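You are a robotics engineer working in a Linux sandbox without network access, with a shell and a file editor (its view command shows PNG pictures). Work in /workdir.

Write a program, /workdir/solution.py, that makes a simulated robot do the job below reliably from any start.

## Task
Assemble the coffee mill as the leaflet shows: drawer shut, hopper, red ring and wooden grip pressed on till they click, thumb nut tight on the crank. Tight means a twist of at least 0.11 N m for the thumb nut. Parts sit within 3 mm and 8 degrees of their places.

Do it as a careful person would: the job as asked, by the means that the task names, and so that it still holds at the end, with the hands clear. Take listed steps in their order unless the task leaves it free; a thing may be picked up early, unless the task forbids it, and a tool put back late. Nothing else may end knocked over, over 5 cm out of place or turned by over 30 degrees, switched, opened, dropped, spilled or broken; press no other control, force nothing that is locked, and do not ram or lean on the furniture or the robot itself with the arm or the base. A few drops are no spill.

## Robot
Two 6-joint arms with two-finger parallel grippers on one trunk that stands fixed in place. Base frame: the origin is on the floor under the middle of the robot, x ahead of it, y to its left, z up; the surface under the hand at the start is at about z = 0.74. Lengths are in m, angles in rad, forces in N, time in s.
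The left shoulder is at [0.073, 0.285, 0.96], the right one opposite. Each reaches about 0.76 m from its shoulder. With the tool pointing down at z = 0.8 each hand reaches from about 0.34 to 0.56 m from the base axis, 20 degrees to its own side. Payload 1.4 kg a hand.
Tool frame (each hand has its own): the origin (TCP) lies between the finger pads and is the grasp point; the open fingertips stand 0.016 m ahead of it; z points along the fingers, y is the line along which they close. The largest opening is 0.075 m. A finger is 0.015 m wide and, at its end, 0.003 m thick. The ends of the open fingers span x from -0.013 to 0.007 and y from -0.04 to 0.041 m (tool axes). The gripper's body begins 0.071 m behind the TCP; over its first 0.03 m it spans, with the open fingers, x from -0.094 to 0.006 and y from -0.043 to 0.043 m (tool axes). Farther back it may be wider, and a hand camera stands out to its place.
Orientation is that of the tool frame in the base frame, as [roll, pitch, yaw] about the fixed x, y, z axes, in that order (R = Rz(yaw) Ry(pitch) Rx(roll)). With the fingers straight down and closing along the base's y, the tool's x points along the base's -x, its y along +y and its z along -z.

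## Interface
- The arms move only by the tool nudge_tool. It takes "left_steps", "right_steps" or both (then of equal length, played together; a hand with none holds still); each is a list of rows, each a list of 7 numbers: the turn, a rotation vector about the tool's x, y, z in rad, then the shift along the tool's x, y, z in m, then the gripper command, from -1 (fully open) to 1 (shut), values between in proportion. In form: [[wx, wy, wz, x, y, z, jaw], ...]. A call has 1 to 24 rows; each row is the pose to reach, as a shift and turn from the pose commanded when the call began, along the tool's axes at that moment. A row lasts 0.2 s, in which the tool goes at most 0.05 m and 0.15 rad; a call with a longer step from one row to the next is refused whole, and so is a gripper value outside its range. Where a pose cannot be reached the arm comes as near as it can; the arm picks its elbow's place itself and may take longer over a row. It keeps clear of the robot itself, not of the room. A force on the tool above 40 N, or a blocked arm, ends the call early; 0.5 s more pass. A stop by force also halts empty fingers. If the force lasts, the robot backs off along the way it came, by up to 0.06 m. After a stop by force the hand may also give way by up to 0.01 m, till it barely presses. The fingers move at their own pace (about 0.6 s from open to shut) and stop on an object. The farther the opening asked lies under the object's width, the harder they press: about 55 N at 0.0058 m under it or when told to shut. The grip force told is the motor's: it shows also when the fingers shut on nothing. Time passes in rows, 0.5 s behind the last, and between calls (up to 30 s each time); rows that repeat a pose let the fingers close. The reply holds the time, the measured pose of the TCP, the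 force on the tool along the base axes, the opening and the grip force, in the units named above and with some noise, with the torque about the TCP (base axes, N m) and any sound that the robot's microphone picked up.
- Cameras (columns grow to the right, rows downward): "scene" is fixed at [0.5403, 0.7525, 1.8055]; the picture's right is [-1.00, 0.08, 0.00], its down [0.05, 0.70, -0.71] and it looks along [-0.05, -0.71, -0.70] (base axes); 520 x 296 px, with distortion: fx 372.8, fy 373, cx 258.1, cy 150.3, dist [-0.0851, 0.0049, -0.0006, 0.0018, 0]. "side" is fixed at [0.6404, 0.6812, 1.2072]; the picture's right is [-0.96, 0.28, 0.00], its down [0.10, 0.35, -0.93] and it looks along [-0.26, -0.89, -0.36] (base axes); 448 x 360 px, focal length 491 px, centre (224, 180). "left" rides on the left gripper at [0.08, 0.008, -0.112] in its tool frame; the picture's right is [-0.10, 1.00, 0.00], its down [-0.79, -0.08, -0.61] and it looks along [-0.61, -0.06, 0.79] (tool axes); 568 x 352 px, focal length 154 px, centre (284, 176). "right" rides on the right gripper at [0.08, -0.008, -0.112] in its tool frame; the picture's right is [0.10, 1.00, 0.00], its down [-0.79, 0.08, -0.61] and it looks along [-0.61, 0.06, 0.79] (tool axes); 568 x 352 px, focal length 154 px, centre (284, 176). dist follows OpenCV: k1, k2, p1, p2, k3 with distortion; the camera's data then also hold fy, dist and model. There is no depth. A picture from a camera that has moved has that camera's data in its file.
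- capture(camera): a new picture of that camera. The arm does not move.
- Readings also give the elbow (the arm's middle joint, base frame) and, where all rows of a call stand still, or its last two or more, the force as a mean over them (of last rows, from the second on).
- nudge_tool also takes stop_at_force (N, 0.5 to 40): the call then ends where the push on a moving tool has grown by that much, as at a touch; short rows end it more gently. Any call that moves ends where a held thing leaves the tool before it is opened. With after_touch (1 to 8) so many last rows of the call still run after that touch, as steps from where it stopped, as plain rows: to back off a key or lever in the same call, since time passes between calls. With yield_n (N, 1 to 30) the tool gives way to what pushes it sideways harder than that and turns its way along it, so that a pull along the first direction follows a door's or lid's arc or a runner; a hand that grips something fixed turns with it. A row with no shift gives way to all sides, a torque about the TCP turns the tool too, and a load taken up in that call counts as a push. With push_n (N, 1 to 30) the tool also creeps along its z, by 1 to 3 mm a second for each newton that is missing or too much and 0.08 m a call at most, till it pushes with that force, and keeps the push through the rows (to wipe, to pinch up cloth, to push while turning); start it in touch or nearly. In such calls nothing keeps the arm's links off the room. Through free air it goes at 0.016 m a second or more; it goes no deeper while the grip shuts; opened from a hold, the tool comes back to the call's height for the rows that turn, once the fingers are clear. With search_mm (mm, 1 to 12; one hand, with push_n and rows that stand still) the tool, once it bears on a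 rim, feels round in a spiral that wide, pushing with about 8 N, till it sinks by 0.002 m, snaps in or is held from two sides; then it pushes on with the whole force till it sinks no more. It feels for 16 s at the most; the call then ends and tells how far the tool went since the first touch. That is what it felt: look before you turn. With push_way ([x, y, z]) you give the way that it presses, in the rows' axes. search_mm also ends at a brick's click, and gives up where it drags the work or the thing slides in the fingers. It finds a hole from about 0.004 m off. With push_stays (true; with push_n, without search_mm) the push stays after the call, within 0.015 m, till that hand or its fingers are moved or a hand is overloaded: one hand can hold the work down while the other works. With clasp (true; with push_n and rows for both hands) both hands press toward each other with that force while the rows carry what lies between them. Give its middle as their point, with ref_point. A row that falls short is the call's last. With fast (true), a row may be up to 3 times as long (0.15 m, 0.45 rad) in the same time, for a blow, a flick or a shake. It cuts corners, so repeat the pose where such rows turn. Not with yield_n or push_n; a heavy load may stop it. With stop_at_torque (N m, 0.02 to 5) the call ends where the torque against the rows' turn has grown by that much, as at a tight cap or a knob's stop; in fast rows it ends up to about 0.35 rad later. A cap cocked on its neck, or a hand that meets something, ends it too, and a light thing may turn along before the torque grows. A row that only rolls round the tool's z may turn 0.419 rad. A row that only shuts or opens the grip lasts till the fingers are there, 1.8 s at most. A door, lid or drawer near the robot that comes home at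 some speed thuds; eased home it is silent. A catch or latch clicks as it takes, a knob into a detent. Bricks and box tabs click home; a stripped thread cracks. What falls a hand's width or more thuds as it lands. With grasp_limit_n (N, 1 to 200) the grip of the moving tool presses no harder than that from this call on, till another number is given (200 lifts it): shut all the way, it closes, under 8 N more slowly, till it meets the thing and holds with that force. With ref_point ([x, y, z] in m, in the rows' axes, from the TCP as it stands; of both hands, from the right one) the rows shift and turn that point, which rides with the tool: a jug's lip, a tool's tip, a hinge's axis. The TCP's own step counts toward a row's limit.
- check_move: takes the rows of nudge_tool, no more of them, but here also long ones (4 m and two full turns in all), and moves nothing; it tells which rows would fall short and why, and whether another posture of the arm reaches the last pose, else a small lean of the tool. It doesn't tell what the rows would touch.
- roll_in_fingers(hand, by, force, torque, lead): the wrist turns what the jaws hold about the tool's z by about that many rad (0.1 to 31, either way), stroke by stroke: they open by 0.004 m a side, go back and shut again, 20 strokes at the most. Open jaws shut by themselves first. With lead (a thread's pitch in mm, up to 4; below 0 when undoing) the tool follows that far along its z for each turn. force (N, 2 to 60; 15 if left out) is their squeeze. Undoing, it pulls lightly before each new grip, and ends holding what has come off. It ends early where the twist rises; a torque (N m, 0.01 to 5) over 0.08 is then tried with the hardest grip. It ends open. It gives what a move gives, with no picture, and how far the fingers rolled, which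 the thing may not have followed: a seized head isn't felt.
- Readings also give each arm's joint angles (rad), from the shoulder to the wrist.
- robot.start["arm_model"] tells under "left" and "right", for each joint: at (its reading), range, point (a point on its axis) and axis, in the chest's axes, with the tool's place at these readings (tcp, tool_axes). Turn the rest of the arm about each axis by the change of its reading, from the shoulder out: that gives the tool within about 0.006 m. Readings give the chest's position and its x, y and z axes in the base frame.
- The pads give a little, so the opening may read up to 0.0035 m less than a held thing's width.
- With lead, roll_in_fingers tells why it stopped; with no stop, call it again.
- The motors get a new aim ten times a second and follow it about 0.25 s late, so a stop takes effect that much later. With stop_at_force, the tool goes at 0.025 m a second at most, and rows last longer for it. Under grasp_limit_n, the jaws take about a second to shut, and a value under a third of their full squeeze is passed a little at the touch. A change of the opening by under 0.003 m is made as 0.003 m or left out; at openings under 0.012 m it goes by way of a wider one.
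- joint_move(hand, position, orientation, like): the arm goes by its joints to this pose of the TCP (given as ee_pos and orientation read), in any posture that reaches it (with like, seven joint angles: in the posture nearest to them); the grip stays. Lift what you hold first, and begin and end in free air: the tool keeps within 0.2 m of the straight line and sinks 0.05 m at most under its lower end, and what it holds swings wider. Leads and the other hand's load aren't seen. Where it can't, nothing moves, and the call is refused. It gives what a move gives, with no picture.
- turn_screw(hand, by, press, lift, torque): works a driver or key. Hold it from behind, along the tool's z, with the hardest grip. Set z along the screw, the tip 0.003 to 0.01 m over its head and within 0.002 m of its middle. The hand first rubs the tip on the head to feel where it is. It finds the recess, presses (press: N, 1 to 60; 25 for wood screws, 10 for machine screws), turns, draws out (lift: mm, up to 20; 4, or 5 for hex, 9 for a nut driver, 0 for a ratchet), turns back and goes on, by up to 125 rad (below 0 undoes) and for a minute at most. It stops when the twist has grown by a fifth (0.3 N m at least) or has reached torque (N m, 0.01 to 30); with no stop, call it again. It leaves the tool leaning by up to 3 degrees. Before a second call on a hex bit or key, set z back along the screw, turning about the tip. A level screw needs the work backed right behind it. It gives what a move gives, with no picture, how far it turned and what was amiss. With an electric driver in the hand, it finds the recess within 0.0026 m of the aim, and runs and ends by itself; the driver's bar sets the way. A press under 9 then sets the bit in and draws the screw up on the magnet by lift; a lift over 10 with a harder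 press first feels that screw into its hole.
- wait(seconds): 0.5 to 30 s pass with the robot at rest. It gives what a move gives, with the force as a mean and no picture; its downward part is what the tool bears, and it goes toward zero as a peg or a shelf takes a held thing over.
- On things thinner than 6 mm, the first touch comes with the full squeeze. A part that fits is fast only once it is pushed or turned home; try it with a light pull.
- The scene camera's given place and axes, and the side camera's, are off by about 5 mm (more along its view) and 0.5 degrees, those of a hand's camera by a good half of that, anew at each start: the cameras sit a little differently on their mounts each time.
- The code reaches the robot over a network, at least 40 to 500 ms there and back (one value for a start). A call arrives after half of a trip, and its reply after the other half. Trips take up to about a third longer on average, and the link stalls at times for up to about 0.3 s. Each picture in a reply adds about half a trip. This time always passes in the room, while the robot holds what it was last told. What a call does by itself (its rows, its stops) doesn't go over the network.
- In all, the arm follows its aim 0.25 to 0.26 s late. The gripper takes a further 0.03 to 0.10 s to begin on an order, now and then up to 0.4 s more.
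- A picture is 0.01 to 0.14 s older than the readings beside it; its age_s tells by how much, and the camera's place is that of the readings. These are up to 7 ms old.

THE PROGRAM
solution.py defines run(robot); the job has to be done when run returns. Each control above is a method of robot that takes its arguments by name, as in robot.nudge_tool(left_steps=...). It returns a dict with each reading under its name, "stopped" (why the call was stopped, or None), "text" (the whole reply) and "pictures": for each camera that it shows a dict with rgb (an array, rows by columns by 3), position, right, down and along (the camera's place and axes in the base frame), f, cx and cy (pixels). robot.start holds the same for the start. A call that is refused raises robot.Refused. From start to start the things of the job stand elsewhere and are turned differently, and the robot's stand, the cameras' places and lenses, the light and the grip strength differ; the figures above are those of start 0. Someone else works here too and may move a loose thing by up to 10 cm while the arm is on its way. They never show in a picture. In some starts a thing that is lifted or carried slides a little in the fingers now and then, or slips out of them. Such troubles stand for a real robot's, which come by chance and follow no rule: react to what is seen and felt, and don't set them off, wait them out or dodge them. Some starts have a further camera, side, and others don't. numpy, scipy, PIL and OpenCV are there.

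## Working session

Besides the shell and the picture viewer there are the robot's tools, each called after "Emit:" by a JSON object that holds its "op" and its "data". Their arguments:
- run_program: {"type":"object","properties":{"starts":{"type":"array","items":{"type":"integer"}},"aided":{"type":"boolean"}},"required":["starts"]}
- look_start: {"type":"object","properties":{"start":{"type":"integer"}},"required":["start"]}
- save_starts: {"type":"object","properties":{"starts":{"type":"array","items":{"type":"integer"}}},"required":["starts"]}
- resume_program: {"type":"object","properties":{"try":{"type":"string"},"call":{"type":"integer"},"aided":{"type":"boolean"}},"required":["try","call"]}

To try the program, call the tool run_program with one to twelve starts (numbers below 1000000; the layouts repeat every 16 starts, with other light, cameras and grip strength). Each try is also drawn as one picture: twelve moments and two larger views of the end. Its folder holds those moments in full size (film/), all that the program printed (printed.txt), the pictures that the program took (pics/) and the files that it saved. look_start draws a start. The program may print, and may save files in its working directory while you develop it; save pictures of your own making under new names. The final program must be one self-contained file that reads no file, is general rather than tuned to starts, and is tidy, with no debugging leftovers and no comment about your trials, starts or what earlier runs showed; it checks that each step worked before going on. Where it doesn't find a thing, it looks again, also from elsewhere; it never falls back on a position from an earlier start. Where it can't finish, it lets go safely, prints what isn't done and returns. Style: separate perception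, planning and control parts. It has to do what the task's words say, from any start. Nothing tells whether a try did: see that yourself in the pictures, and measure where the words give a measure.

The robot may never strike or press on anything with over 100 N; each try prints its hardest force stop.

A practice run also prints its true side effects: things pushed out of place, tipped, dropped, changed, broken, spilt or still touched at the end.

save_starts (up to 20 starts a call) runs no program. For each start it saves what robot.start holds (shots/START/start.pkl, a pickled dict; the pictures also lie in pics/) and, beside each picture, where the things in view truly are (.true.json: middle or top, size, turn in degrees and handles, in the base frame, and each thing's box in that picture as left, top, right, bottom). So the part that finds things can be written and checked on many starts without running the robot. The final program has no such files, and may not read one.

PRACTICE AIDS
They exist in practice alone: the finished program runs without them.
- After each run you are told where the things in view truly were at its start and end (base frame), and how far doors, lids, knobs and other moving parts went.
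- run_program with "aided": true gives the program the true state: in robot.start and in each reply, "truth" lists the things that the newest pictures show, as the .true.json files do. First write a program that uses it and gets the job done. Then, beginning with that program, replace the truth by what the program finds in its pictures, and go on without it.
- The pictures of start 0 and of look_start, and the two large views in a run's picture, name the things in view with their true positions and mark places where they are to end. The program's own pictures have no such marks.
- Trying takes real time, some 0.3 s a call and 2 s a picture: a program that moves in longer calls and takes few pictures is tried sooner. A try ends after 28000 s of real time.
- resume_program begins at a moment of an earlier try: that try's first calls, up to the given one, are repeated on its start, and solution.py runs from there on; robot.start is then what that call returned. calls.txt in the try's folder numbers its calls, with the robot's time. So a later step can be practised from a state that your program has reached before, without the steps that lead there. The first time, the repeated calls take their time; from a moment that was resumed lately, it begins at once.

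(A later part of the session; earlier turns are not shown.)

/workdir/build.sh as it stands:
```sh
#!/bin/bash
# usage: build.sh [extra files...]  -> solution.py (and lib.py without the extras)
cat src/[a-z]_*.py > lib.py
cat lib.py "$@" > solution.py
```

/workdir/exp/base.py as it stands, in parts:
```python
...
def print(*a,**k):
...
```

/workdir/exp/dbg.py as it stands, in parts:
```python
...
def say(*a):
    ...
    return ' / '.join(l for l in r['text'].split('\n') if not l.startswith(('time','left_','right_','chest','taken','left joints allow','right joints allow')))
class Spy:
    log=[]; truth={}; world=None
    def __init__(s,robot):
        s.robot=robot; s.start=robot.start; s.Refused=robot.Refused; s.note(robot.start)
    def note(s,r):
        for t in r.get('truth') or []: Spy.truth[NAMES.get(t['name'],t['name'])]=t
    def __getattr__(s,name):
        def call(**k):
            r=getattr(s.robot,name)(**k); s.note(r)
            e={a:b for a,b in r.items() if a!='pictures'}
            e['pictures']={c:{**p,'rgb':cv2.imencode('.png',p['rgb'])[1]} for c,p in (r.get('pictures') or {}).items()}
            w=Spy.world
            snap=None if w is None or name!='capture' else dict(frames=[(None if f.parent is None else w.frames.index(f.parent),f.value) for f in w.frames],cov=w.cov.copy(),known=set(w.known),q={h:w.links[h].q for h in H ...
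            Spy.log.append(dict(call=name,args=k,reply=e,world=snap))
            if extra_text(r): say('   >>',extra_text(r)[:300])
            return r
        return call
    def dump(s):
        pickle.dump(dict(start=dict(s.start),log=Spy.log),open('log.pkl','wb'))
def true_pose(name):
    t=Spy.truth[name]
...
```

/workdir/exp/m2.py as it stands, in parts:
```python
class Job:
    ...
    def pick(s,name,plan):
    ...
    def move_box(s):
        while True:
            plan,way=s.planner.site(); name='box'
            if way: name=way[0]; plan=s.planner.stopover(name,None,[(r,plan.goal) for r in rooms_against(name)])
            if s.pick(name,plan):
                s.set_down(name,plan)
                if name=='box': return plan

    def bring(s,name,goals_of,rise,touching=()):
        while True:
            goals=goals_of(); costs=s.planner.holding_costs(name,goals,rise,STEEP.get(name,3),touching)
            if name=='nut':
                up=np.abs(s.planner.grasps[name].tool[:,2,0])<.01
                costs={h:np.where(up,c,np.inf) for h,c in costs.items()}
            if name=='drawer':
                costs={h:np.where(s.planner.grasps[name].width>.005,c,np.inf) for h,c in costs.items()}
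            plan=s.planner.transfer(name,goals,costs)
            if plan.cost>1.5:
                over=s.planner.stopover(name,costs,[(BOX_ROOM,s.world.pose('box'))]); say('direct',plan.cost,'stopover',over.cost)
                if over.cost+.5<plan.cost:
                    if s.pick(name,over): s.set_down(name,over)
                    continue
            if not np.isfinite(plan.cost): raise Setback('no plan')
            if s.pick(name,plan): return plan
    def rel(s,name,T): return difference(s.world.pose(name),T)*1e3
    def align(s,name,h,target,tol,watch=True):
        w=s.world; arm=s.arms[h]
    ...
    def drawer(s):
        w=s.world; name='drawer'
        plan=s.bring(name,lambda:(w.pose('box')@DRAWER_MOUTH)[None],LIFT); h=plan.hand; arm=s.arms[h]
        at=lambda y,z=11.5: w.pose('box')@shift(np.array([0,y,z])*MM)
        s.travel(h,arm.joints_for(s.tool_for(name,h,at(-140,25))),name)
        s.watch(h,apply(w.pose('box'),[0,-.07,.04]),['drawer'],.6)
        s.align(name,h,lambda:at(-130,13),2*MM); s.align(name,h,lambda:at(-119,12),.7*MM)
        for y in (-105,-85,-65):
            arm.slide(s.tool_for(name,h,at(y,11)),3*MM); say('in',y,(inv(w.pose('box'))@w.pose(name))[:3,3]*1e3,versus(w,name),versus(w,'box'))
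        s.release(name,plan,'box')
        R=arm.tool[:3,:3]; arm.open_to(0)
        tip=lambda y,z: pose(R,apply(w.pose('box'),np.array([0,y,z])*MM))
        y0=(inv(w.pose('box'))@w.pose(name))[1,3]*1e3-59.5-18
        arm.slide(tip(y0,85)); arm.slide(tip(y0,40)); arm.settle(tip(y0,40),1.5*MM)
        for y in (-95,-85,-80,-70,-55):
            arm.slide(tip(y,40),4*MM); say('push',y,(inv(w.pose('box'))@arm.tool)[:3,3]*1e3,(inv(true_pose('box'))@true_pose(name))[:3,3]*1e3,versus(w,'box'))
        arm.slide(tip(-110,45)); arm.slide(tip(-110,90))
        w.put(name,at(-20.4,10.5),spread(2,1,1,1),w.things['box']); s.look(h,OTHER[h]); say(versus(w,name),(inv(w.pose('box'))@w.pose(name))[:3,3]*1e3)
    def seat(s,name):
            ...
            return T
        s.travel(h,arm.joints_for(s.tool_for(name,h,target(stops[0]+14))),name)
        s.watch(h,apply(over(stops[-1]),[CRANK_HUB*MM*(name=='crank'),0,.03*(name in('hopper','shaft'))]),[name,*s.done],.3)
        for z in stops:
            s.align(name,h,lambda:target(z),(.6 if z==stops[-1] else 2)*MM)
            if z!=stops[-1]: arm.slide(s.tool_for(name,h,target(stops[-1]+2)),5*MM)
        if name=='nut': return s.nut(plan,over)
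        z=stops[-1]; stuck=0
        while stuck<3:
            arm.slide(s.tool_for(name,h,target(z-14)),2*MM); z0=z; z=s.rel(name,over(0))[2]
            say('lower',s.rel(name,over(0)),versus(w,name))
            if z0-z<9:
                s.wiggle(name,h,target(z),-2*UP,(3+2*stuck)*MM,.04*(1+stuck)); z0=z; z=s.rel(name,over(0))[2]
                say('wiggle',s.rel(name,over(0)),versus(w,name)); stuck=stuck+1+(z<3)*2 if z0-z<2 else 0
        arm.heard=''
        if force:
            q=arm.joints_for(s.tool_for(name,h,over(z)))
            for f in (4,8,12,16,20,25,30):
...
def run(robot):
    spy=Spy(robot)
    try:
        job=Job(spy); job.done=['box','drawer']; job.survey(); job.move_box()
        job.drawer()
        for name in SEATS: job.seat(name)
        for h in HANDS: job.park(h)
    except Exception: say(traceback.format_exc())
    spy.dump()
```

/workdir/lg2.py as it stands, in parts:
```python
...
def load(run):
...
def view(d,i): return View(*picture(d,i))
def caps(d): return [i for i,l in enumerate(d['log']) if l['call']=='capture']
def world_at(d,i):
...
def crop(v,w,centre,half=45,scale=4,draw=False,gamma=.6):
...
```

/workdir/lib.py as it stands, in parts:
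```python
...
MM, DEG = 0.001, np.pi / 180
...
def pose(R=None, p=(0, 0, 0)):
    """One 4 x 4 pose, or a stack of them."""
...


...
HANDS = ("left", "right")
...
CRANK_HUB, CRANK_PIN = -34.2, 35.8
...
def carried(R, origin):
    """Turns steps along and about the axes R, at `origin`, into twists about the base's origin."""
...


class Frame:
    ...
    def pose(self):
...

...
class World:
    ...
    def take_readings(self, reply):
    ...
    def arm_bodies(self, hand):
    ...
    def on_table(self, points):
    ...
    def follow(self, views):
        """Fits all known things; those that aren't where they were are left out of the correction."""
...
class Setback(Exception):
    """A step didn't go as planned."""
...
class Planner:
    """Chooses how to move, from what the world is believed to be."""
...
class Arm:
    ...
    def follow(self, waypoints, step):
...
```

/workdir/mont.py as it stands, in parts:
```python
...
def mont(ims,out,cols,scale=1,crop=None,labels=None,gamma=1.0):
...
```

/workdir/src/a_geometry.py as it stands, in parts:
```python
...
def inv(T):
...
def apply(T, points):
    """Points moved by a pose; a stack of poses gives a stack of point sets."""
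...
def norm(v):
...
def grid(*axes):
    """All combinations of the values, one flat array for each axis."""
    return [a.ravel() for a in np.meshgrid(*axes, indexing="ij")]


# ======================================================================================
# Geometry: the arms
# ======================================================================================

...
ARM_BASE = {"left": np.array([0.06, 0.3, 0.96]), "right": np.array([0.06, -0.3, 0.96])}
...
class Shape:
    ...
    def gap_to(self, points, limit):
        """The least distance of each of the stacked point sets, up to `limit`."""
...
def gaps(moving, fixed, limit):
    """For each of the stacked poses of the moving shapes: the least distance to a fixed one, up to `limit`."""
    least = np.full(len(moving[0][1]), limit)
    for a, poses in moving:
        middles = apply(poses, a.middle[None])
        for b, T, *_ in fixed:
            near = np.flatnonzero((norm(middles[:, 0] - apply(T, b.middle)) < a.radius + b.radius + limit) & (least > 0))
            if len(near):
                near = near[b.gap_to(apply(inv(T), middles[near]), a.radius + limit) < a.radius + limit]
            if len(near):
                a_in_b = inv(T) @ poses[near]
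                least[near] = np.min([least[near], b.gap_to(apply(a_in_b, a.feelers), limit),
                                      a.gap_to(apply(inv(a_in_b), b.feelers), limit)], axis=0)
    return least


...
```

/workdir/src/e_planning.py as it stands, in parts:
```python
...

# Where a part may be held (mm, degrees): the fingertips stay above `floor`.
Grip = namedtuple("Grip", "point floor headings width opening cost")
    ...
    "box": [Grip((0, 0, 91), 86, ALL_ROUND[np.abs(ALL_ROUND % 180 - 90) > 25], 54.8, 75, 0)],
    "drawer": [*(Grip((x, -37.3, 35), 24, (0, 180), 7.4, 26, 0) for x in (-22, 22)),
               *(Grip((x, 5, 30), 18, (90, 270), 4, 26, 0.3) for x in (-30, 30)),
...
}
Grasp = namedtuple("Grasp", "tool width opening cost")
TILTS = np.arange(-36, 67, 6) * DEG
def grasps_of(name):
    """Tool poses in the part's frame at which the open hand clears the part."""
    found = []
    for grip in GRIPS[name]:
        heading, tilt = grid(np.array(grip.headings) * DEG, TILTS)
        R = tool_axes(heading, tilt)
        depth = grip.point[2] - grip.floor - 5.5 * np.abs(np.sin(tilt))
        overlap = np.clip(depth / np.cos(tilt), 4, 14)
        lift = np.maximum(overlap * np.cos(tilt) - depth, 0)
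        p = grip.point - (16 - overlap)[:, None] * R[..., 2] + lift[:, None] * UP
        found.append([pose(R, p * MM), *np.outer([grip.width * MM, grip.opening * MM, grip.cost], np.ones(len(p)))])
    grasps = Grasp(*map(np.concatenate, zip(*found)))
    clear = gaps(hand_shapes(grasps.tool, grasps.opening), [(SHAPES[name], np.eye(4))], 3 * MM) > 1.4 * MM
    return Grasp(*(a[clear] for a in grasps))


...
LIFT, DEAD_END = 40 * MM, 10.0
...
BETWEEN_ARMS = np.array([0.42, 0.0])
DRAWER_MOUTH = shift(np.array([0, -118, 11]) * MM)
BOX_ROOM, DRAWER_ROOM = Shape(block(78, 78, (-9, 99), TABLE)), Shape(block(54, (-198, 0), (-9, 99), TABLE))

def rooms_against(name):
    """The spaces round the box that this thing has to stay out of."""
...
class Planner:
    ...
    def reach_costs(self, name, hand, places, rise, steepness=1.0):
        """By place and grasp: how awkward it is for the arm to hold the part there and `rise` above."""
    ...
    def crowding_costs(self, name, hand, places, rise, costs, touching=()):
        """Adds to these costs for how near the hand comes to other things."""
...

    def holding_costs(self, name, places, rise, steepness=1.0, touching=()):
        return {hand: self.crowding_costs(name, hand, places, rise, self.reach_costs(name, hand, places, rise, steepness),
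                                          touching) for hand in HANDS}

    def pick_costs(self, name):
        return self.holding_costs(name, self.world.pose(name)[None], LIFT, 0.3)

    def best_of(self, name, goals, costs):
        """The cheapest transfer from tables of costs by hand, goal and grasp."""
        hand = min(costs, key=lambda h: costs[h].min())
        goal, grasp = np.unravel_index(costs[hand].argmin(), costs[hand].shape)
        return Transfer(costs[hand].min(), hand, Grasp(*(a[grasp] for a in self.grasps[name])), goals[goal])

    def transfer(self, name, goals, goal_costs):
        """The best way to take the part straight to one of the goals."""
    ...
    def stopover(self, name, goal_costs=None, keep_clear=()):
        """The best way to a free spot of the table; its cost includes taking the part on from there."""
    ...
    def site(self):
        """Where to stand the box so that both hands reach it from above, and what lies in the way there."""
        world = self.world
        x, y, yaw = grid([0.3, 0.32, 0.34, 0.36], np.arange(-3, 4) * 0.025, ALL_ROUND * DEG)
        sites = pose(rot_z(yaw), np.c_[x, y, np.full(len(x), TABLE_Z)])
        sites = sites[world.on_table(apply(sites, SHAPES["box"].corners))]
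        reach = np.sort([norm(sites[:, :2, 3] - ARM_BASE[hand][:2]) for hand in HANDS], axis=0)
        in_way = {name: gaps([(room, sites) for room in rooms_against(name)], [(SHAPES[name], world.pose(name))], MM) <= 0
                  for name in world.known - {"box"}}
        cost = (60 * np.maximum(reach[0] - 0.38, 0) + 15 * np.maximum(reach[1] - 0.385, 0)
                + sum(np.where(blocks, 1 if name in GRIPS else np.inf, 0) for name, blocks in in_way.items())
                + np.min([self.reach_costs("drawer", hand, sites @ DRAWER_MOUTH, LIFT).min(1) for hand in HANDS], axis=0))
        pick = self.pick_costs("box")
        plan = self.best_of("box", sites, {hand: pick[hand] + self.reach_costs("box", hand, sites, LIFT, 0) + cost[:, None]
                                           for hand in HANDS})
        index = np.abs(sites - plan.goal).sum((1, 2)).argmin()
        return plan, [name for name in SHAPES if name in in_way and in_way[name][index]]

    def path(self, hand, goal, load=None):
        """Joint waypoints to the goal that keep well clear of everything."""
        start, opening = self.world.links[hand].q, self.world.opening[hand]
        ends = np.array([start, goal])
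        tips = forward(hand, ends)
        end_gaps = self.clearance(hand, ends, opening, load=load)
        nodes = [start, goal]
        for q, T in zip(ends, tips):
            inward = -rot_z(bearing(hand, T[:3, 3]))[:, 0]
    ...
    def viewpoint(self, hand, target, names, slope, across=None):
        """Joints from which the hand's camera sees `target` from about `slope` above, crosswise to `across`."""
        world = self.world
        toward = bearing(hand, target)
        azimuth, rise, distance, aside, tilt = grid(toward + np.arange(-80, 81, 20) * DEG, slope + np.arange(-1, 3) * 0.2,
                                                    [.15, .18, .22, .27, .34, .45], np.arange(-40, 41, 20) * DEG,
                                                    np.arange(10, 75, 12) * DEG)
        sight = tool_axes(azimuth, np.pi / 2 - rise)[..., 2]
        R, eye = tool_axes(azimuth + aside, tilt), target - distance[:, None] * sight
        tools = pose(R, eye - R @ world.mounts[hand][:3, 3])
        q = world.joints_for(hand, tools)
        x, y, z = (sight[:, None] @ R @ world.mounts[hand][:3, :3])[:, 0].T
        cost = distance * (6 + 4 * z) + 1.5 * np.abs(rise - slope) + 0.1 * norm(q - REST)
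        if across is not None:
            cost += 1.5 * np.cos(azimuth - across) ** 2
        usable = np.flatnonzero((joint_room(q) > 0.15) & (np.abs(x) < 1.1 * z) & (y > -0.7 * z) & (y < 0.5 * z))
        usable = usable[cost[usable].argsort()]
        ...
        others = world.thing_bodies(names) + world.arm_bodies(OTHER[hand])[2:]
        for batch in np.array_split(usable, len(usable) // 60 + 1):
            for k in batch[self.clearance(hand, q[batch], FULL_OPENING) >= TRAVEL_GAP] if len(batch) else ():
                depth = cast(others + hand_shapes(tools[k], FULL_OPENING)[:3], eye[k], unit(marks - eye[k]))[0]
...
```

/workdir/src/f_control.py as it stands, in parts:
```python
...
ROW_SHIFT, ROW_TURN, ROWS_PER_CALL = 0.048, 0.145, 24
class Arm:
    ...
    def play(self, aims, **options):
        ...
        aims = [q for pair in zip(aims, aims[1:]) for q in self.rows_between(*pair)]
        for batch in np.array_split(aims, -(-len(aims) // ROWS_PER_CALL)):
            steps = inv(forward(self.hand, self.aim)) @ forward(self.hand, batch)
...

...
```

Emit:
{"op": "run_program", "data": {"starts": [10,2], "aided": true}}

```text
start 10: the program did not end by itself; ended at 33003 s after 17674 calls; force stops 0; side effects: mill drawer is still touched; picture: runs/009_start10/film.png
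truly, at the start (base frame, m): mill box middle [0.56, -0.125, 0.788], turned -154.0 degrees; grounds drawer middle [0.548, 0.047, 0.762], turned -102.0 degrees; ring burr middle [0.454, 0.274, 0.75], turned 26.0 degrees; burr shaft middle [0.571, 0.18, 0.807], turned -56.0 degrees; crank middle [0.321, -0.292, 0.752], turned -64.0 degrees; bean hopper middle [0.367, -0.149, 0.77], turned -149.0 degrees; grind ring middle [0.427, -0.292, 0.747], turned -83.0 degrees; thumb nut middle [0.493, -0.253, 0.749], turned 135.0 degrees; wooden grip middle [0.598, -0.326, 0.758], turned 41.0 degrees; shaft block middle [0.571, 0.18, 0.751], turned -56.0 degrees
truly, at the end (base frame, m): mill box middle [0.3, 0.001, 0.788], turned -135.0 degrees; grounds drawer middle [0.508, 0.001, 0.764], turned -30.0 degrees; ring burr middle [0.454, 0.274, 0.75], turned 26.0 degrees; burr shaft middle [0.571, 0.18, 0.807], turned -56.0 degrees; crank middle [0.321, -0.292, 0.752], turned -64.0 degrees; bean hopper middle [0.367, -0.149, 0.77], turned -149.0 degrees; grind ring middle [0.427, -0.292, 0.747], turned -83.0 degrees; thumb nut middle [0.493, -0.253, 0.749], turned 135.0 degrees; wooden grip middle [0.598, -0.326, 0.758], turned 41.0 degrees; shaft block middle [0.571, 0.18, 0.751], turned -56.0 degrees; leaflet middle [0.801, -0.227, 0.873], turned -91.0 degrees

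start 2: the program ran to its end; ended at 1526 s after 760 calls; force stops 0; side effects: none; picture: runs/009_start2/film.png
truly, at the start (base frame, m): mill box middle [0.567, -0.013, 0.788], turned -73.0 degrees; grounds drawer middle [0.462, 0.35, 0.762], turned 167.0 degrees; ring burr middle [0.41, 0.167, 0.75], turned -133.0 degrees; burr shaft middle [0.625, 0.359, 0.807], turned -61.0 degrees; crank middle [0.491, 0.127, 0.752], turned 116.0 degrees; bean hopper middle [0.526, -0.308, 0.77], turned 74.0 degrees; grind ring middle [0.516, 0.232, 0.747], turned -57.0 degrees; thumb nut middle [0.4, 0.024, 0.749], turned 174.0 degrees; wooden grip middle [0.348, 0.086, 0.758], turned -23.0 degrees
truly, at the end (base frame, m): mill box middle [0.298, -0.028, 0.788], turned -60.0 degrees; grounds drawer middle [0.482, -0.128, 0.762], turned 121.0 degrees; ring burr middle [0.41, 0.167, 0.75], turned -133.0 degrees; burr shaft middle [0.625, 0.359, 0.807], turned -61.0 degrees; crank middle [0.491, 0.127, 0.752], turned 116.0 degrees; bean hopper middle [0.526, -0.308, 0.77], turned 74.0 degrees; grind ring middle [0.516, 0.232, 0.747], turned -57.0 degrees; thumb nut middle [0.4, 0.024, 0.749], turned 174.0 degrees; wooden grip middle [0.348, 0.086, 0.758], turned -23.0 degrees; shaft block middle [0.625, 0.359, 0.751], turned -61.0 degrees; leaflet middle [0.866, 0.057, 0.873], turned -83.0 degrees
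```

```bash
cd /workdir; grep -E 'PICK|direct' runs/009_start2/out.txt | head -8; tail -8 runs/009_start2/out.txt | cut -c1-200; grep -h '>>' runs/009_start*/out.txt | cut -c8- | sort | uniq -c | sort -rn | head; du -sh runs/009*; df -h . | tail -1; rm -rf runs/009_start10/pics
```

```text
 18 PICK box right cost 0.7 tilt 30 width 55 goal [300. -25. 740.] yaw -60
 41 direct inf stopover 12.91526812086553
 41 PICK drawer left cost 12.9 tilt 24 width 4 goal [510. -30. 740.] yaw 60
 67 direct inf stopover 12.232379291747483
 67 PICK drawer right cost 12.2 tilt 12 width 4 goal [540. -60. 740.] yaw 90
 90 direct inf stopover 11.935971969663793
 90 PICK drawer right cost 11.9 tilt 12 width 4 goal [510. -30. 740.] yaw 120
114 direct inf stopover 12.227921012870347
                                                       ~~~~~~~~~^^^^^
  File "solution.py", line 1164, in slide
    self.play(self.aims_for(q) + np.clip(q[-1] - self.q, -0.8 * FRICTION_LAG, 0.8 * FRICTION_LAG))
    ~~~~~~~~~^^^^^^^^^^^^^^^^^^^^^^^^^^^^^^^^^^^^^^^^^^^^^^^^^^^^^^^^^^^^^^^^^^^^^^^^^^^^^^^^^^^^^
  File "solution.py", line 1140, in play
    raise Setback("the %s arm stopped: %s" % (self.hand, reply["stopped"] or "out of reach"))
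<run_path>.Setback: the right arm stopped: stopped in row 6 (right hand): the held thing left the tool; the commanded pose is now the measured one

      1 >> stopped in row 6 (right hand): the held thing left the tool; the commanded pose is now the measured one
970M	runs/009_start10
130M	runs/009_start2
/dev/vda        252G  2.9G   79G   4% /
```

```bash
cd /workdir
python3 - <<'E'
p='exp/dbg.py'; s=open(p).read()
s=s.replace("class Spy:\n","class Abort(BaseException): pass\nclass Spy:\n    t0=None\n")
s=s.replace("        s.robot=robot; s.start","        Spy.t0=time.time()\n        try:\n            import signal\n            def stop(*a): raise Abort('alarm')\n            signal.signal(signal.SIGALRM,stop); signal.alarm(2700)\n        except Exception as e: say('no alarm',e)\n        s.robot=robot; s.start")
s=s.replace("            r=getattr(s.robot,name)(**k)","            if len(Spy.log)>1100 or time.time()-Spy.t0>2400: raise Abort('budget')\n            r=getattr(s.robot,name)(**k)")
s=s.replace("    def dump(s):\n","    def dump(s):\n        say('wall %.0f cpu %.0f'%(time.time()-Spy.t0,time.process_time()))\n")
open(p,'w').write(s)
p='exp/m2.py'; s=open(p).read()
s=s.replace("        while True:\n            plan,way","        for _ in range(5):\n            plan,way")
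s=s.replace("        while True:\n            goals=","        for _ in range(3):\n            goals=")
s=s.replace("            if s.pick(name,plan): return plan\n","            if s.pick(name,plan): return plan\n        raise Setback('bring failed')\n")
s=s.replace("        while stuck<3:\n","        for _ in range(10):\n            if stuck>=3: break\n")
s=s.replace("except Exception: say","except BaseException: say")
open(p,'w').write(s)
E
grep -n while src/*.py exp/m2.py; grep -B9 Traceback runs/009_start2/out.txt | cut -c1-170; grep 'in hand' runs/009_start2/out.txt | sed 's/.*tilt/tilt/; s/droop.*in hand//' | head -40 | cut -c1-70 | paste - -; grep -c . runs/009_start10/out.txt; grep 'truth ->' runs/009_start*/out.txt | head
```

```text
src/c_tracking.py:300:        while frame is not None:
src/c_tracking.py:362:        while True:
src/e_planning.py:206:            while True:
src/e_planning.py:211:                while route[-1] != 1:
738 lift err [-1.8 -0.3 -4.2 -5.9  8.1  0. ]
740 drawer est-true [ 0.1 -0.   0.3] yaw -0 tilt 2/0 foot 39 droop [-3.2 -0.6 -2.8 -2.2 -0.1  1.8] in hand [-0.3 -1.  -0.1 12.7 28.3  6.2]
742 drawer est-true [ 0.  -0.   0.1] yaw -0 tilt 1/1 foot 33
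745 down drawer est-true [-0.9  0.7 -0. ] yaw -0 tilt 1/2 foot 0
749 drawer est-true [-0.2 -1.2  0.5] yaw 0 tilt 0/0 foot 0
749 direct inf stopover 11.947274428539624
749 PICK drawer right cost 11.9 tilt 12 width 4 goal [ 480. -120.  740.] yaw 120
758 width 3.4 drawer est-true [-1.1 -0.3 -0.4] yaw 0 tilt 0/0 foot 0
760    >> stopped in row 6 (right hand): the held thing left the tool; the commanded pose is now the measured one
760 Traceback (most recent call last):
tilt 1/1 foot 22  [ 0.2  0.2 -0.1 -3.2 -7.1  1.6]	tilt 1/0 foot 40  [-0.7 -1.3 -0.8 13.3  4.5 -4.4]
tilt 1/0 foot 40  [ -0.3   1.1   0.7 -18.6  12.9 -11.4]	tilt 1/0 foot 40  [ -4.8   1.4  -5.6 -25.8   8.8  -8. ]
tilt 2/0 foot 36  [  1.2   1.4  -0.2 -28.6  20.4  -3.8]	tilt 4/3 foot 31  [ 3.2 -0.6  4.4  4.2 77.4  1.1]
tilt 2/0 foot 37  [ -0.    1.3   0.1 -25.5  19.2  -3.9]	tilt 2/1 foot 35  [  1.6   1.1  -0.3 -15.2  21.4 -10. ]
tilt 2/1 foot 37  [-1.6 -1.1 -0.6 13.8 29.7  4.4]	tilt 2/1 foot 36  [ 0.4 -0.8 -0.4  8.6 27.6  5.5]
tilt 2/0 foot 40  [  0.2   1.3  -0.1 -31.6  11.3  -2.6]	tilt 1/0 foot 38  [  0.2   1.3  -0.5 -20.1  17.5  -3.6]
tilt 1/0 foot 38  [ -0.5   1.3  -0.8 -21.6  14.1  -2.7]	tilt 2/0 foot 38  [-0.8 -0.9 -1.6  9.3 26.1  7. ]
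tilt 2/0 foot 36  [-1.4 -0.8  1.5 10.3 22.5  1.5]	tilt 2/0 foot 36  [-3.5 -1.  -2.8 15.9 11.8  0.1]
tilt 2/1 foot 36  [  0.3   1.2   1.2 -25.9  17.8  -1.7]	tilt 3/3 foot 34  [ 1.4  1.   2.  -7.  46.7 -2.6]
tilt 1/0 foot 41  [-0.8 -0.8 -1.2  8.9 10.8  3.2]	tilt 2/1 foot 36  [-0.8 -0.8  0.5  9.9 19.7  3.2]
tilt 1/0 foot 36  [-0.7 -0.8  0.7 13.2  4.9  2.7]	tilt 1/0 foot 40  [ -0.1   1.1  -1.4 -14.1  10.4  -2.8]
tilt 1/1 foot 36  [  3.5   1.1   2.7 -11.7  18.   -1.7]	tilt 2/0 foot 43  [ -0.    1.4  -0.4 -28.6  12.3   1.9]
tilt 1/0 foot 37  [  0.5   1.1   0.4 -11.4   9.8  -3.1]	tilt 2/0 foot 38  [-0.5 -0.9  0.7 10.4 29.1  7.9]
tilt 2/1 foot 36  [-0.  -0.9 -1.6  8.9 29.8  7.7]	tilt 0/1 foot 37  [-0.3 -0.7  0.9  8.8  3.7  2.6]
tilt 4/2 foot 30  [ -0.4  -1.2   2.   59.4 -40.6 -26.3]	tilt 1/1 foot 35  [ -0.9   0.8  -0.  -16.4  21.2  -5. ]
tilt 2/0 foot 39  [-0.3 -1.  -0.1 12.7 28.3  6.2]	
7121
runs/009_start10/out.txt:597 truth -> drawer
```

```bash
cd /workdir; cat > t4.py <<'E'
from lg2 import *
d=load('009_start2'); i=[c for c in caps(d) if c>=41][0]; w=world_at(d,i); pl=Planner(w)
g=pl.grasps['drawer']; print(np.unique(g.width,return_counts=True))
E
python3 t4.py
```

```text
(array([0.]), array([86]))
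```

```bash
cd /workdir; sed -i 's/for x in (-22, 22))/for x in (-17, 17))/' src/e_planning.py; ./build.sh exp/dbg.py exp/m2.py; cat > t4.py <<'E'
from lg2 import *
d=load('009_start2'); i=[c for c in caps(d) if c>=41][0]; w=world_at(d,i); pl=Planner(w)
g=pl.grasps['drawer']; print(np.unique(g.width*1e3,return_counts=True))
goals=(w.pose('box')@DRAWER_MOUTH)[None]
c=pl.holding_costs('drawer',goals,LIFT,3); c={h:np.where(g.width>.005,x,np.inf) for h,x in c.items()}
print({h:x.min() for h,x in c.items()},pl.transfer('drawer',goals,c).cost,pl.stopover('drawer',c).cost)
E
python3 t4.py; python3 -c "import solution"; rm -rf runs/009_start10/log.pkl
```

```text
(array([4. , 7.4]), array([86, 34]))
{'left': np.float64(inf), 'right': np.float64(inf)} inf 12.37218239031413
```

```bash
cd /workdir; python3 - <<'E'
p='src/e_planning.py'; s=open(p).read()
s=s.replace('''                + np.min([self.reach_costs("drawer", hand, sites @ DRAWER_MOUTH, LIFT).min(1) for hand in HANDS], axis=0))
''','''                + np.min(list(self.fitting_costs("drawer", sites @ DRAWER_MOUTH, LIFT, world.known).values()), axis=(0, 2)))
''')
s=s.replace('''    def pick_costs(self, name):''','''    def fitting_costs(self, name, places, rise, touching):
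        costs = self.holding_costs(name, places, rise, 3.0, touching)
        return {hand: np.where(self.grasps[name].fits, costs[hand], np.inf) for hand in HANDS}

    def pick_costs(self, name):''')
s=s.replace('"tool width opening cost")','"tool width opening cost fits")')
s=s.replace('''        found.append([pose(R, p * MM), *np.outer([grip.width * MM, grip.opening * MM, grip.cost], np.ones(len(p)))])
''','''        found.append([pose(R, p * MM), *np.outer([grip.width * MM, grip.opening * MM, grip.cost], np.ones(len(p))),
                      np.abs(tilt) < grip.fitting_tilt * DEG])
''')
old=s[s.index('# Where a part may be held'):s.index('Grasp = namedtuple')]
new='''# Where a part may be held (mm, degrees). The fingertips stay above `floor`; the part can be
# fitted to the mill if the tool's tilt is under `fitting_tilt`, else it can only be carried.
Grip = namedtuple("Grip", "point floor headings width opening cost fitting_tilt")
ALL_ROUND = np.arange(0, 360, 15)
ALONG_X = ALL_ROUND[np.abs(ALL_ROUND % 180 - 90) > 55]
GRIPS = {
    "box": [Grip((0, 0, 91), 86, ALL_ROUND[np.abs(ALL_ROUND % 180 - 90) > 25], 54.8, 75, 0, 0)],
    "drawer": [*(Grip((x, -37.3, 35), 24, (0, 180), 7.4, 26, 0, 40) for x in (-17, 17)),
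               *(Grip((x, 5, 30), 18, (90, 270), 4, 26, 0.3, 0) for x in (-30, 30)),
               Grip((0, 57.5, 30), 18, (0, 180), 4, 26, 0.6, 0)],
    "burr": [Grip((0, 0, 16.5), 12, ALL_ROUND, 37.6, 58, 0, 50)],
    "shaft": [Grip((0, 0, 84), 60, ALL_ROUND, 8, 32, 0, 65)],
    "hopper": [Grip((0, 0, 55), 42, ALONG_X, 17.4, 38, 0, 35),
               Grip((-21, 0, 55), 46, (0,), 9.4, 28, 1, 0), Grip((21, 0, 55), 46, (180,), 9.4, 28, 1, 0)],
    "ring": [Grip((0, 0, 7), 2, ALL_ROUND, 29, 50, 0, 35)],
    "crank": [Grip((CRANK_HUB, 0, 6), 2, ALONG_X, 18.6, 40, 0.3, 40), Grip((-14, 0, 7), 2, (0, 180), 11.4, 34, 0, 40)],
    "nut": [Grip((0, 0, 7), 2.5, ALL_ROUND, 23.4, 44, 0, 1)],
    "grip": [Grip((0, 0, 26), 14, ALL_ROUND, 29.8, 50, 0, 35)],
}
'''
s=s.replace(old,new).replace("[0, -118, 11]","[0, -135, 11]").replace("(-198, 0)","(-205, 0)")
open(p,'w').write(s)
p='exp/m2.py'; s=open(p).read()
a=s.index("s.planner.holding_costs(name,goals"); b=s.index("            plan=s.planner.transfer(")
s=s[:a]+"s.planner.fitting_costs(name,goals,rise,touching)\n"+s[b:]
s=s.replace("at(-140,25)","at(-135,25)")
open(p,'w').write(s)
E
./build.sh exp/dbg.py exp/m2.py; python3 t2.py | cut -c1-75; python3 -c "import solution"
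```

```text
(no output)
```

```bash
cd /workdir; timeout 200 python3 -u t2.py | cut -c1-75; echo rc ${PIPESTATUS[0]}
```

```text
{'box': 324, 'drawer': 120, 'burr': 432, 'shaft': 432, 'hopper': 212, 'ring
rc 137
```

```bash
cd /workdir; python3 - <<'E'
p='src/a_geometry.py'; s=open(p).read()
old=s[s.index("            if len(near):\n                a_in_b"):s.index("    return least")]
new='''            for some in batches(near, 100):
                a_in_b = inv(T) @ poses[some]
                least[some] = np.min([least[some], b.gap_to(apply(a_in_b, a.feelers), limit),
                                      a.gap_to(apply(inv(a_in_b), b.feelers), limit)], axis=0)
'''
s=s.replace(old,new)
s=s.replace('''    return [a.ravel() for a in np.meshgrid(*axes, indexing="ij")]
''','''    return [a.ravel() for a in np.meshgrid(*axes, indexing="ij")]


def batches(items, size):
    return np.array_split(items, -(-len(items) // size)) if len(items) else []
''')
open(p,'w').write(s)
p='src/f_control.py'; s=open(p).read()
s=s.replace("np.array_split(aims, -(-len(aims) // ROWS_PER_CALL))","batches(aims, ROWS_PER_CALL)")
open(p,'w').write(s)
p='src/e_planning.py'; s=open(p).read()
s=s.replace("np.array_split(usable, len(usable) // 60 + 1)","batches(usable, 60)").replace(" if len(batch) else ():",":")
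old=s[s.index("    def holding_costs"):s.index("    def best_of")]
new='''    def fitting_costs(self, name, places, rise, touching=()):
        costs = {hand: np.where(self.grasps[name].fits, self.reach_costs(name, hand, places, rise, 3), np.inf)
                 for hand in HANDS}
        return {hand: self.crowding_costs(name, hand, places, rise, costs[hand], touching) for hand in HANDS}

    def pick_costs(self, name):
        place = self.world.pose(name)[None]
        return {hand: self.crowding_costs(name, hand, place, LIFT, self.reach_costs(name, hand, place, LIFT, 0.3))
                for hand in HANDS}

'''
s=s.replace(old,new)
old=s[s.index("        sites = sites[world.on_table"):s.index("    def path(")]
new='''        sites = sites[world.on_table(apply(sites, SHAPES["box"].corners)) & ((sites @ DRAWER_MOUTH)[:, 0, 3] > 0.26)]
        reach = np.sort([norm(sites[:, :2, 3] - ARM_BASE[hand][:2]) for hand in HANDS], axis=0)
        in_way = {name: gaps([(room, sites) for room in rooms_against(name)], [(SHAPES[name], world.pose(name))], MM) <= 0
                  for name in SHAPES if name in world.known - {"box"}}
        extra = (60 * np.maximum(reach[0] - 0.38, 0) + 15 * np.maximum(reach[1] - 0.385, 0)
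                 + sum(np.where(blocks, 1 if name in GRIPS else np.inf, 0) for name, blocks in in_way.items()))
        pick = self.pick_costs("box")
        costs = {hand: pick[hand] + self.reach_costs("box", hand, sites, LIFT, 0) + extra[:, None] for hand in HANDS}
        best = np.min(list(costs.values()), axis=(0, 2)).argsort()[:30]
        drawer = np.min(list(self.fitting_costs("drawer", sites[best] @ DRAWER_MOUTH, LIFT, GRIPS).values()), axis=(0, 2))
        plan = self.best_of("box", sites[best], {hand: costs[hand][best] + drawer[:, None] for hand in HANDS})
        index = np.abs(sites - plan.goal).sum((1, 2)).argmin()
        return plan, [name for name in in_way if in_way[name][index]]

'''
s=s.replace(old,new)
open(p,'w').write(s)
E
./build.sh exp/dbg.py exp/m2.py; timeout 300 python3 -u t2.py | cut -c1-85; python3 -c "import solution"
```

```text
{'box': 324, 'drawer': 120, 'burr': 432, 'shaft': 432, 'hopper': 212, 'ring': 432, 'c
0 box l cost 0.4 tilt 30 goal [0.3 0. ] yaw 165 [] 2.6s box 0.0 drawer 0.1 burr 0.3 s
1 box l cost 0.3 tilt 18 goal [0.3 0. ] yaw 45 [] 1.7s box 0.0 drawer 0.0 burr 0.0 sh
2 box r cost 0.5 tilt 36 goal [ 0.3   -0.025] yaw 0 [] 1.8s box 0.1 drawer 0.0 burr 0
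3 box l cost 0.7 tilt 30 goal [ 0.3  -0.05] yaw 0 [] 1.8s box 0.1 drawer 0.0 burr 0.0
4 box l cost 0.6 tilt 24 goal [0.3   0.025] yaw 180 [] 2.0s box 0.0 drawer 0.2 burr 0
5 box l cost 1.5 tilt 30 goal [0.3 0. ] yaw 165 ['burr'] 2.1s box 0.0 drawer 0.2 burr
6 box r cost 1.2 tilt 18 goal [0.3   0.075] yaw 60 [] 2.0s box 0.0 drawer 0.3 burr 0.
7 box r cost 0.3 tilt 12 goal [0.3 0. ] yaw 165 [] 2.2s box 0.0 drawer inf burr 0.1 s
8 box l cost 1.4 tilt 36 goal [0.3 0. ] yaw 120 ['crank'] 2.3s box 0.1 drawer 0.0 bur
9 box l cost 1.0 tilt 24 goal [0.3   0.075] yaw 135 [] 2.0s box 0.0 drawer 0.1 burr i
10 box r cost 0.4 tilt 18 goal [0.3 0. ] yaw 180 [] 2.5s box 0.0 drawer 0.3 burr 0.0 
11 box l cost 0.4 tilt 42 goal [0.3 0. ] yaw 165 [] 2.2s box 0.1 drawer 0.1 burr 0.0 
12 box r cost 0.6 tilt 12 goal [0.3   0.025] yaw 105 [] 2.4s box 0.0 drawer 0.4 burr 
13 box l cost 0.8 tilt 12 goal [ 0.3  -0.05] yaw 60 [] 2.1s box 0.0 drawer 0.1 burr 0
14 box l cost 1.4 tilt 36 goal [0.3 0. ] yaw 150 ['ring'] 2.2s box 0.1 drawer 0.1 bur
15 box r cost 0.4 tilt 24 goal [0.3 0. ] yaw 180 [] 2.5s box 0.0 drawer 0.0 burr inf 
```

Emit:
{"op": "run_program", "data": {"starts": [10,2], "aided": true}}

```text
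start 10: the program ran to its end; ended at 150 s after 77 calls; force stops 0; side effects: mill drawer is still touched; picture: runs/010_start10/film.png
truly, at the start (base frame, m): mill box middle [0.56, -0.125, 0.788], turned -154.0 degrees; grounds drawer middle [0.548, 0.047, 0.762], turned -102.0 degrees; ring burr middle [0.454, 0.274, 0.75], turned 26.0 degrees; burr shaft middle [0.571, 0.18, 0.807], turned -56.0 degrees; crank middle [0.321, -0.292, 0.752], turned -64.0 degrees; bean hopper middle [0.367, -0.149, 0.77], turned -149.0 degrees; grind ring middle [0.427, -0.292, 0.747], turned -83.0 degrees; thumb nut middle [0.493, -0.253, 0.749], turned 135.0 degrees; wooden grip middle [0.598, -0.326, 0.758], turned 41.0 degrees; shaft block middle [0.571, 0.18, 0.751], turned -56.0 degrees
truly, at the end (base frame, m): mill box middle [0.3, 0.002, 0.788], turned -180.0 degrees; grounds drawer middle [0.301, 0.117, 0.78], turned 177.0 degrees; ring burr middle [0.454, 0.274, 0.75], turned 26.0 degrees; burr shaft middle [0.571, 0.18, 0.807], turned -56.0 degrees; crank middle [0.321, -0.292, 0.752], turned -64.0 degrees; bean hopper middle [0.367, -0.149, 0.77], turned -149.0 degrees; grind ring middle [0.427, -0.292, 0.747], turned -83.0 degrees; thumb nut middle [0.493, -0.253, 0.749], turned 135.0 degrees; wooden grip middle [0.598, -0.326, 0.758], turned 41.0 degrees; shaft block middle [0.571, 0.18, 0.751], turned -56.0 degrees

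start 2: the program ran to its end; ended at 63 s after 32 calls; force stops 0; side effects: none; picture: runs/010_start2/film.png
truly, at the start (base frame, m): mill box middle [0.567, -0.013, 0.788], turned -73.0 degrees; grounds drawer middle [0.462, 0.35, 0.762], turned 167.0 degrees; ring burr middle [0.41, 0.167, 0.75], turned -133.0 degrees; burr shaft middle [0.625, 0.359, 0.807], turned -61.0 degrees; crank middle [0.491, 0.127, 0.752], turned 116.0 degrees; bean hopper middle [0.526, -0.308, 0.77], turned 74.0 degrees; grind ring middle [0.516, 0.232, 0.747], turned -57.0 degrees; thumb nut middle [0.4, 0.024, 0.749], turned 174.0 degrees; wooden grip middle [0.348, 0.086, 0.758], turned -23.0 degrees
truly, at the end (base frame, m): mill box middle [0.559, -0.018, 0.788], turned -73.0 degrees; grounds drawer middle [0.462, 0.35, 0.762], turned 167.0 degrees; ring burr middle [0.41, 0.167, 0.75], turned -133.0 degrees; burr shaft middle [0.625, 0.359, 0.807], turned -61.0 degrees; crank middle [0.491, 0.127, 0.752], turned 116.0 degrees; bean hopper middle [0.526, -0.308, 0.77], turned 74.0 degrees; grind ring middle [0.516, 0.232, 0.747], turned -57.0 degrees; thumb nut middle [0.4, 0.024, 0.749], turned 174.0 degrees; wooden grip middle [0.348, 0.086, 0.758], turned -23.0 degrees; leaflet middle [0.866, 0.057, 0.873], turned -83.0 degrees; shaft block middle [0.625, 0.359, 0.751], turned -61.0 degrees
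```

```bash
cd /workdir; cat > o.sh <<'E'
#!/bin/bash
# o.sh RUNGLOB [from-call] [to-call]: compact out.txt
for d in runs/$1; do echo "== $d"; grep -v '^    \|^  File\|Traceback' $d/out.txt | awk -v a=${2:-0} -v b=${3:-99999} '($1+0>=a && $1+0<=b) || $1+0==0' | sed 's/  */ /g; s/est-true //g; s/\[ /[/g; s/ \]/]/g' | cut -c1-${W:-190}; done
E
chmod +x o.sh; ./o.sh '010*'
```

```text
== runs/010_start10
 18 PICK box right cost 0.4 tilt 18 width 55 goal [300. 0. 740.] yaw 180
 29 width 53.1 box [0.4 -1.1 0.] yaw 0 tilt 0/0 foot 0
 31 lift err [0.5 0.6 4.4 4.6 -9.7 -0.7]
 33 box [0.4 -0.5 1.9] yaw 0 tilt 0/1 foot 34 droop [-1. -1.5 -5.1 1.4 1.8 -2.1] in hand [0.6 -0.2 0. 3. 2.5 -8.4]
 35 box [-0.2 0.4 0.1] yaw 0 tilt 1/2 foot 44
 38 down box [-0.3 -0.2 -0.3] yaw -0 tilt 0/1 foot 0
 42 box [-0.2 -0.9 -0.] yaw 0 tilt 0/0 foot 0
 42 PICK drawer left cost 0.6 tilt 12 width 7 goal [299. 137.1 751.] yaw -180
 47 look left box 0.5
 55 width 11.2 drawer [1.6 -1.4 -1.6] yaw 0 tilt 0/0 foot 1
 57 lift err [-1.8 0.4 -5.1 8.6 15.3 -1.4]
 60 look lifted left left 0.5
 60 drawer [0.4 0.6 0.7] yaw 0 tilt 1/1 foot 39 droop [-2.4 -2.4 -5.6 -2.5 -0.4 0.3] in hand [-2.5 1.8 0.9 -3.2 12.2 4.3]
 65 look left right drawer 0.6 left 0.6
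 69 look left right left 0.6
 69 aligned 1 [1.5 -0.5 0.3 -4.4 -5.2 1.5] drawer [-0.6 -0.2 0.8] yaw 0 tilt 0/1 foot 12
 71 look left right left 0.6
 74 look left right left 0.6
 74 aligned 1 [-0.3 -0.4 0.9 -1.6 1.7 -3.3] drawer [-1.1 -0.1 0.5] yaw 0 tilt 0/0 foot 12
 75 in -105 [1.5 -114.5 11.8] drawer [-1.3 -0.9 0.3] yaw -0 tilt 2/2 foot 10 box [-0.2 -0.8 0.] yaw 0 tilt 0/0 foot 0
 76 in -85 [0.1 -113.8 14.] drawer [-0.9 -2.9 -0.5] yaw 0 tilt 5/4 foot 10 box [-0.2 -0.8 0.] yaw 0 tilt 0/0 foot 0
 77 >> left hand out of reach, approached as far as the arm can: row 13 (row 13: the arm would meet the other arm; short by 0.005 m and 0.017 rad)
<run_path>.Setback: the left arm stopped: out of reach

 77 wall 119 cpu 10
== runs/010_start2
 18 PICK box right cost 0.5 tilt 36 width 55 goal [300. -25. 740.] yaw 0
 22 look right stand 0.5
 30 width 52.8 box [0.4 0.4 0.1] yaw -0 tilt 0/0 foot 0
 32 >> stopped in row 5 (right hand): the held thing left the tool; the commanded pose is now the measured one
<run_path>.Setback: the right arm stopped: stopped in row 5 (right hand): the held thing left the tool; the commanded pose is now the measured one

 32 wall 38 cpu 6
```

```bash
cd /workdir; cat > t3.py <<'E'
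from lg2 import *
ims=[]
d=load('010_start10')
for i in caps(d)[-2:]:
    w=world_at(d,i); v=view(d,i); w.follow([v])
    for dr in (0,1): ims.append(crop(v,w,apply(w.pose('box'),[0,-.085,.03]),90,3,dr))
mont(ims,'v/a.png',2)
w.take_readings(d['log'][-1]['reply'])
A,B=w.arm_bodies('left'),w.arm_bodies('right')
print(np.array([[gaps([(a.shape,a.pose[None])],[b],.15)[0] for b in B] for a in A])*1e3)
print([ (h,w.links[h].q) for h in HANDS])
d=load('010_start2')
for l in d['log'][28:]: 
    r=l['reply']; print(r['right_ee_pos'],r['right_grip_width'],r['right_grip_force'],r['right_wrist_force'],[ (t['centre'],t['tilt']) for t in r['truth'] if t['name']=='mill box'])
E
python3 t3.py
```

```text
[[ 99.45  68.85 114.94 150.   150.   150.   150.  ]
 [150.    91.95 102.86 148.95 150.   150.   150.  ]
 [ 94.82  28.33  50.82  75.61  52.66 146.56 150.  ]
 [ 93.8   48.34  56.61  75.85 123.48 150.   150.  ]
 [121.91  24.07  44.34  67.14   3.67  54.38 150.  ]
 [120.34  26.42  41.15  57.07   5.13  59.08 150.  ]
 [143.98 143.98 136.97  61.74  72.33 114.08 150.  ]]
[('left', array([0.6 , 0.35, 2.16, 0.49, 1.76, 0.55])), ('right', array([1.09, 0.34, 1.57, 1.29, 1.87, 1.88]))]
[0.5606, -0.0169, 0.8381] 0.075 0.0 [-1.8, -0.8, -0.5] [([0.567, -0.013, 0.788], 0)]
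[0.5609, -0.0164, 0.8394] 0.0528 54.4 [1.8, 2.4, 0.6] [([0.567, -0.013, 0.788], 0)]
[0.5618, -0.0155, 0.841] 0.0529 54.2 [-2.0, -2.1, -8.1] [([0.567, -0.013, 0.788], 0)]
[0.5811, -0.0087, 0.9211] 0.0 41.0 [-1.5, 0.5, 0.5] [([0.559, -0.018, 0.788], 0)]
```

View /workdir/v/a.png

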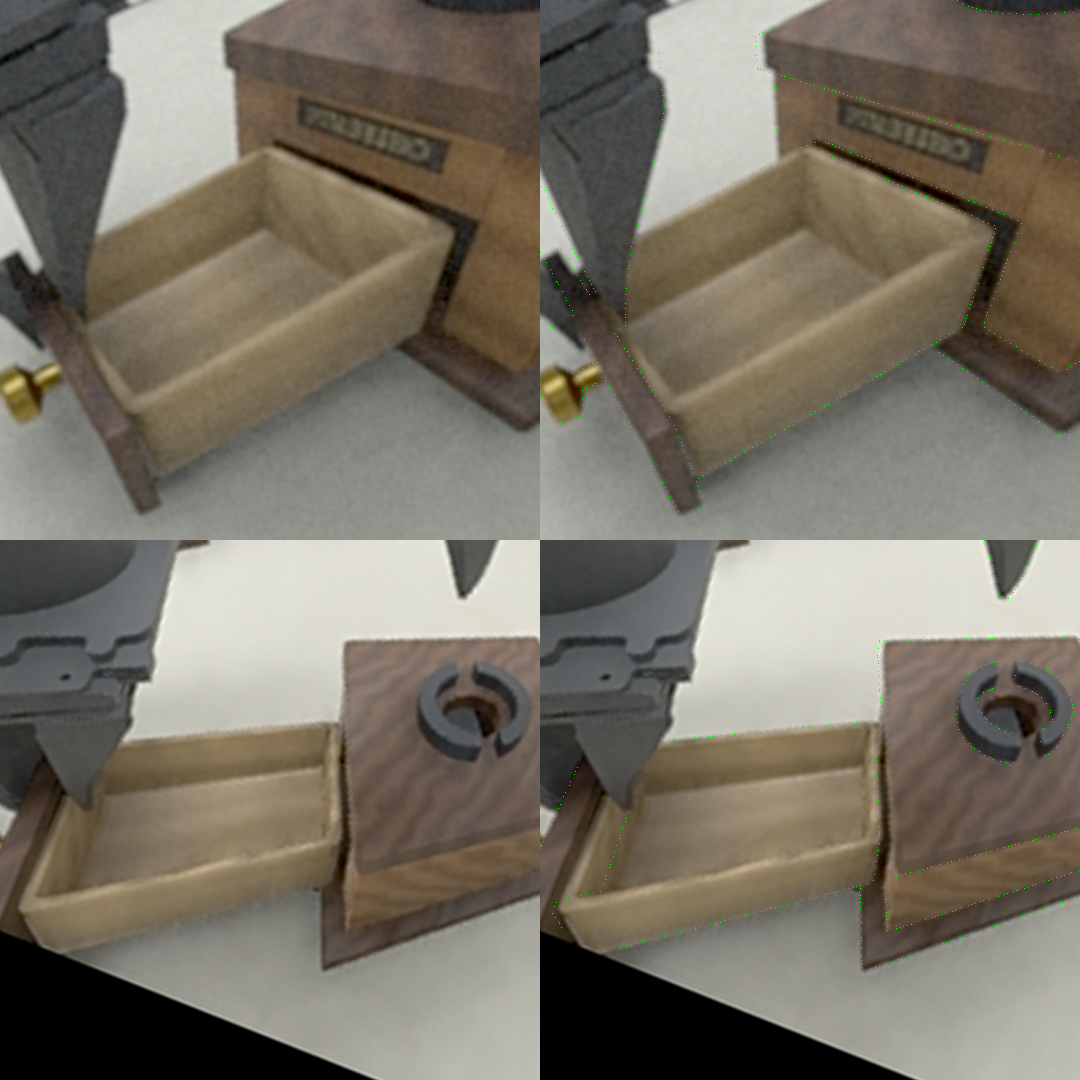

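```bash
cd /workdir; cat > t3.py <<'E'
from lg2 import *
c=[]
for run in ('010_start10','008_start10','008_start8','009_start2','010_start2'):
    d=load(run)
    for i in caps(d):
        w=world_at(d,i); cam=d['log'][i]['args']['camera']
        if 'box' not in w.known or cam=='scene': continue
        e=apply(inv(w.pose('box')),w.cameras[cam].pose[:3,3])-[0,-.054,.03]
        if e[1]<-.45*norm(e) and norm(e)<.24: c.append((norm(e),run,i,w,view(d,i)))
c.sort(key=lambda x:x[0]); print([(round(x[0],2),x[1],x[2]) for x in c])
ims=[]
for x in [c[k] for k in (0,2,4,6,8,10)]:
    _,run,i,w,v=x; ims.append(crop(v,w,apply(w.pose('box'),[0,-.054,.03]),70,3,0,.45))
mont(ims,'v/a.png',3)
E
python3 t3.py
```

```text
[(np.float64(0.16), '010_start2', 24), (np.float64(0.18), '010_start10', 72), (np.float64(0.19), '010_start10', 69), (np.float64(0.19), '010_start10', 67), (np.float64(0.2), '010_start10', 63)]Traceback (most recent call last):
  File "/workdir/t3.py", line 12, in <module>
    for x in [c[k] for k in (0,2,4,6,8,10)]:
              ~^^^
IndexError: list index out of range
```

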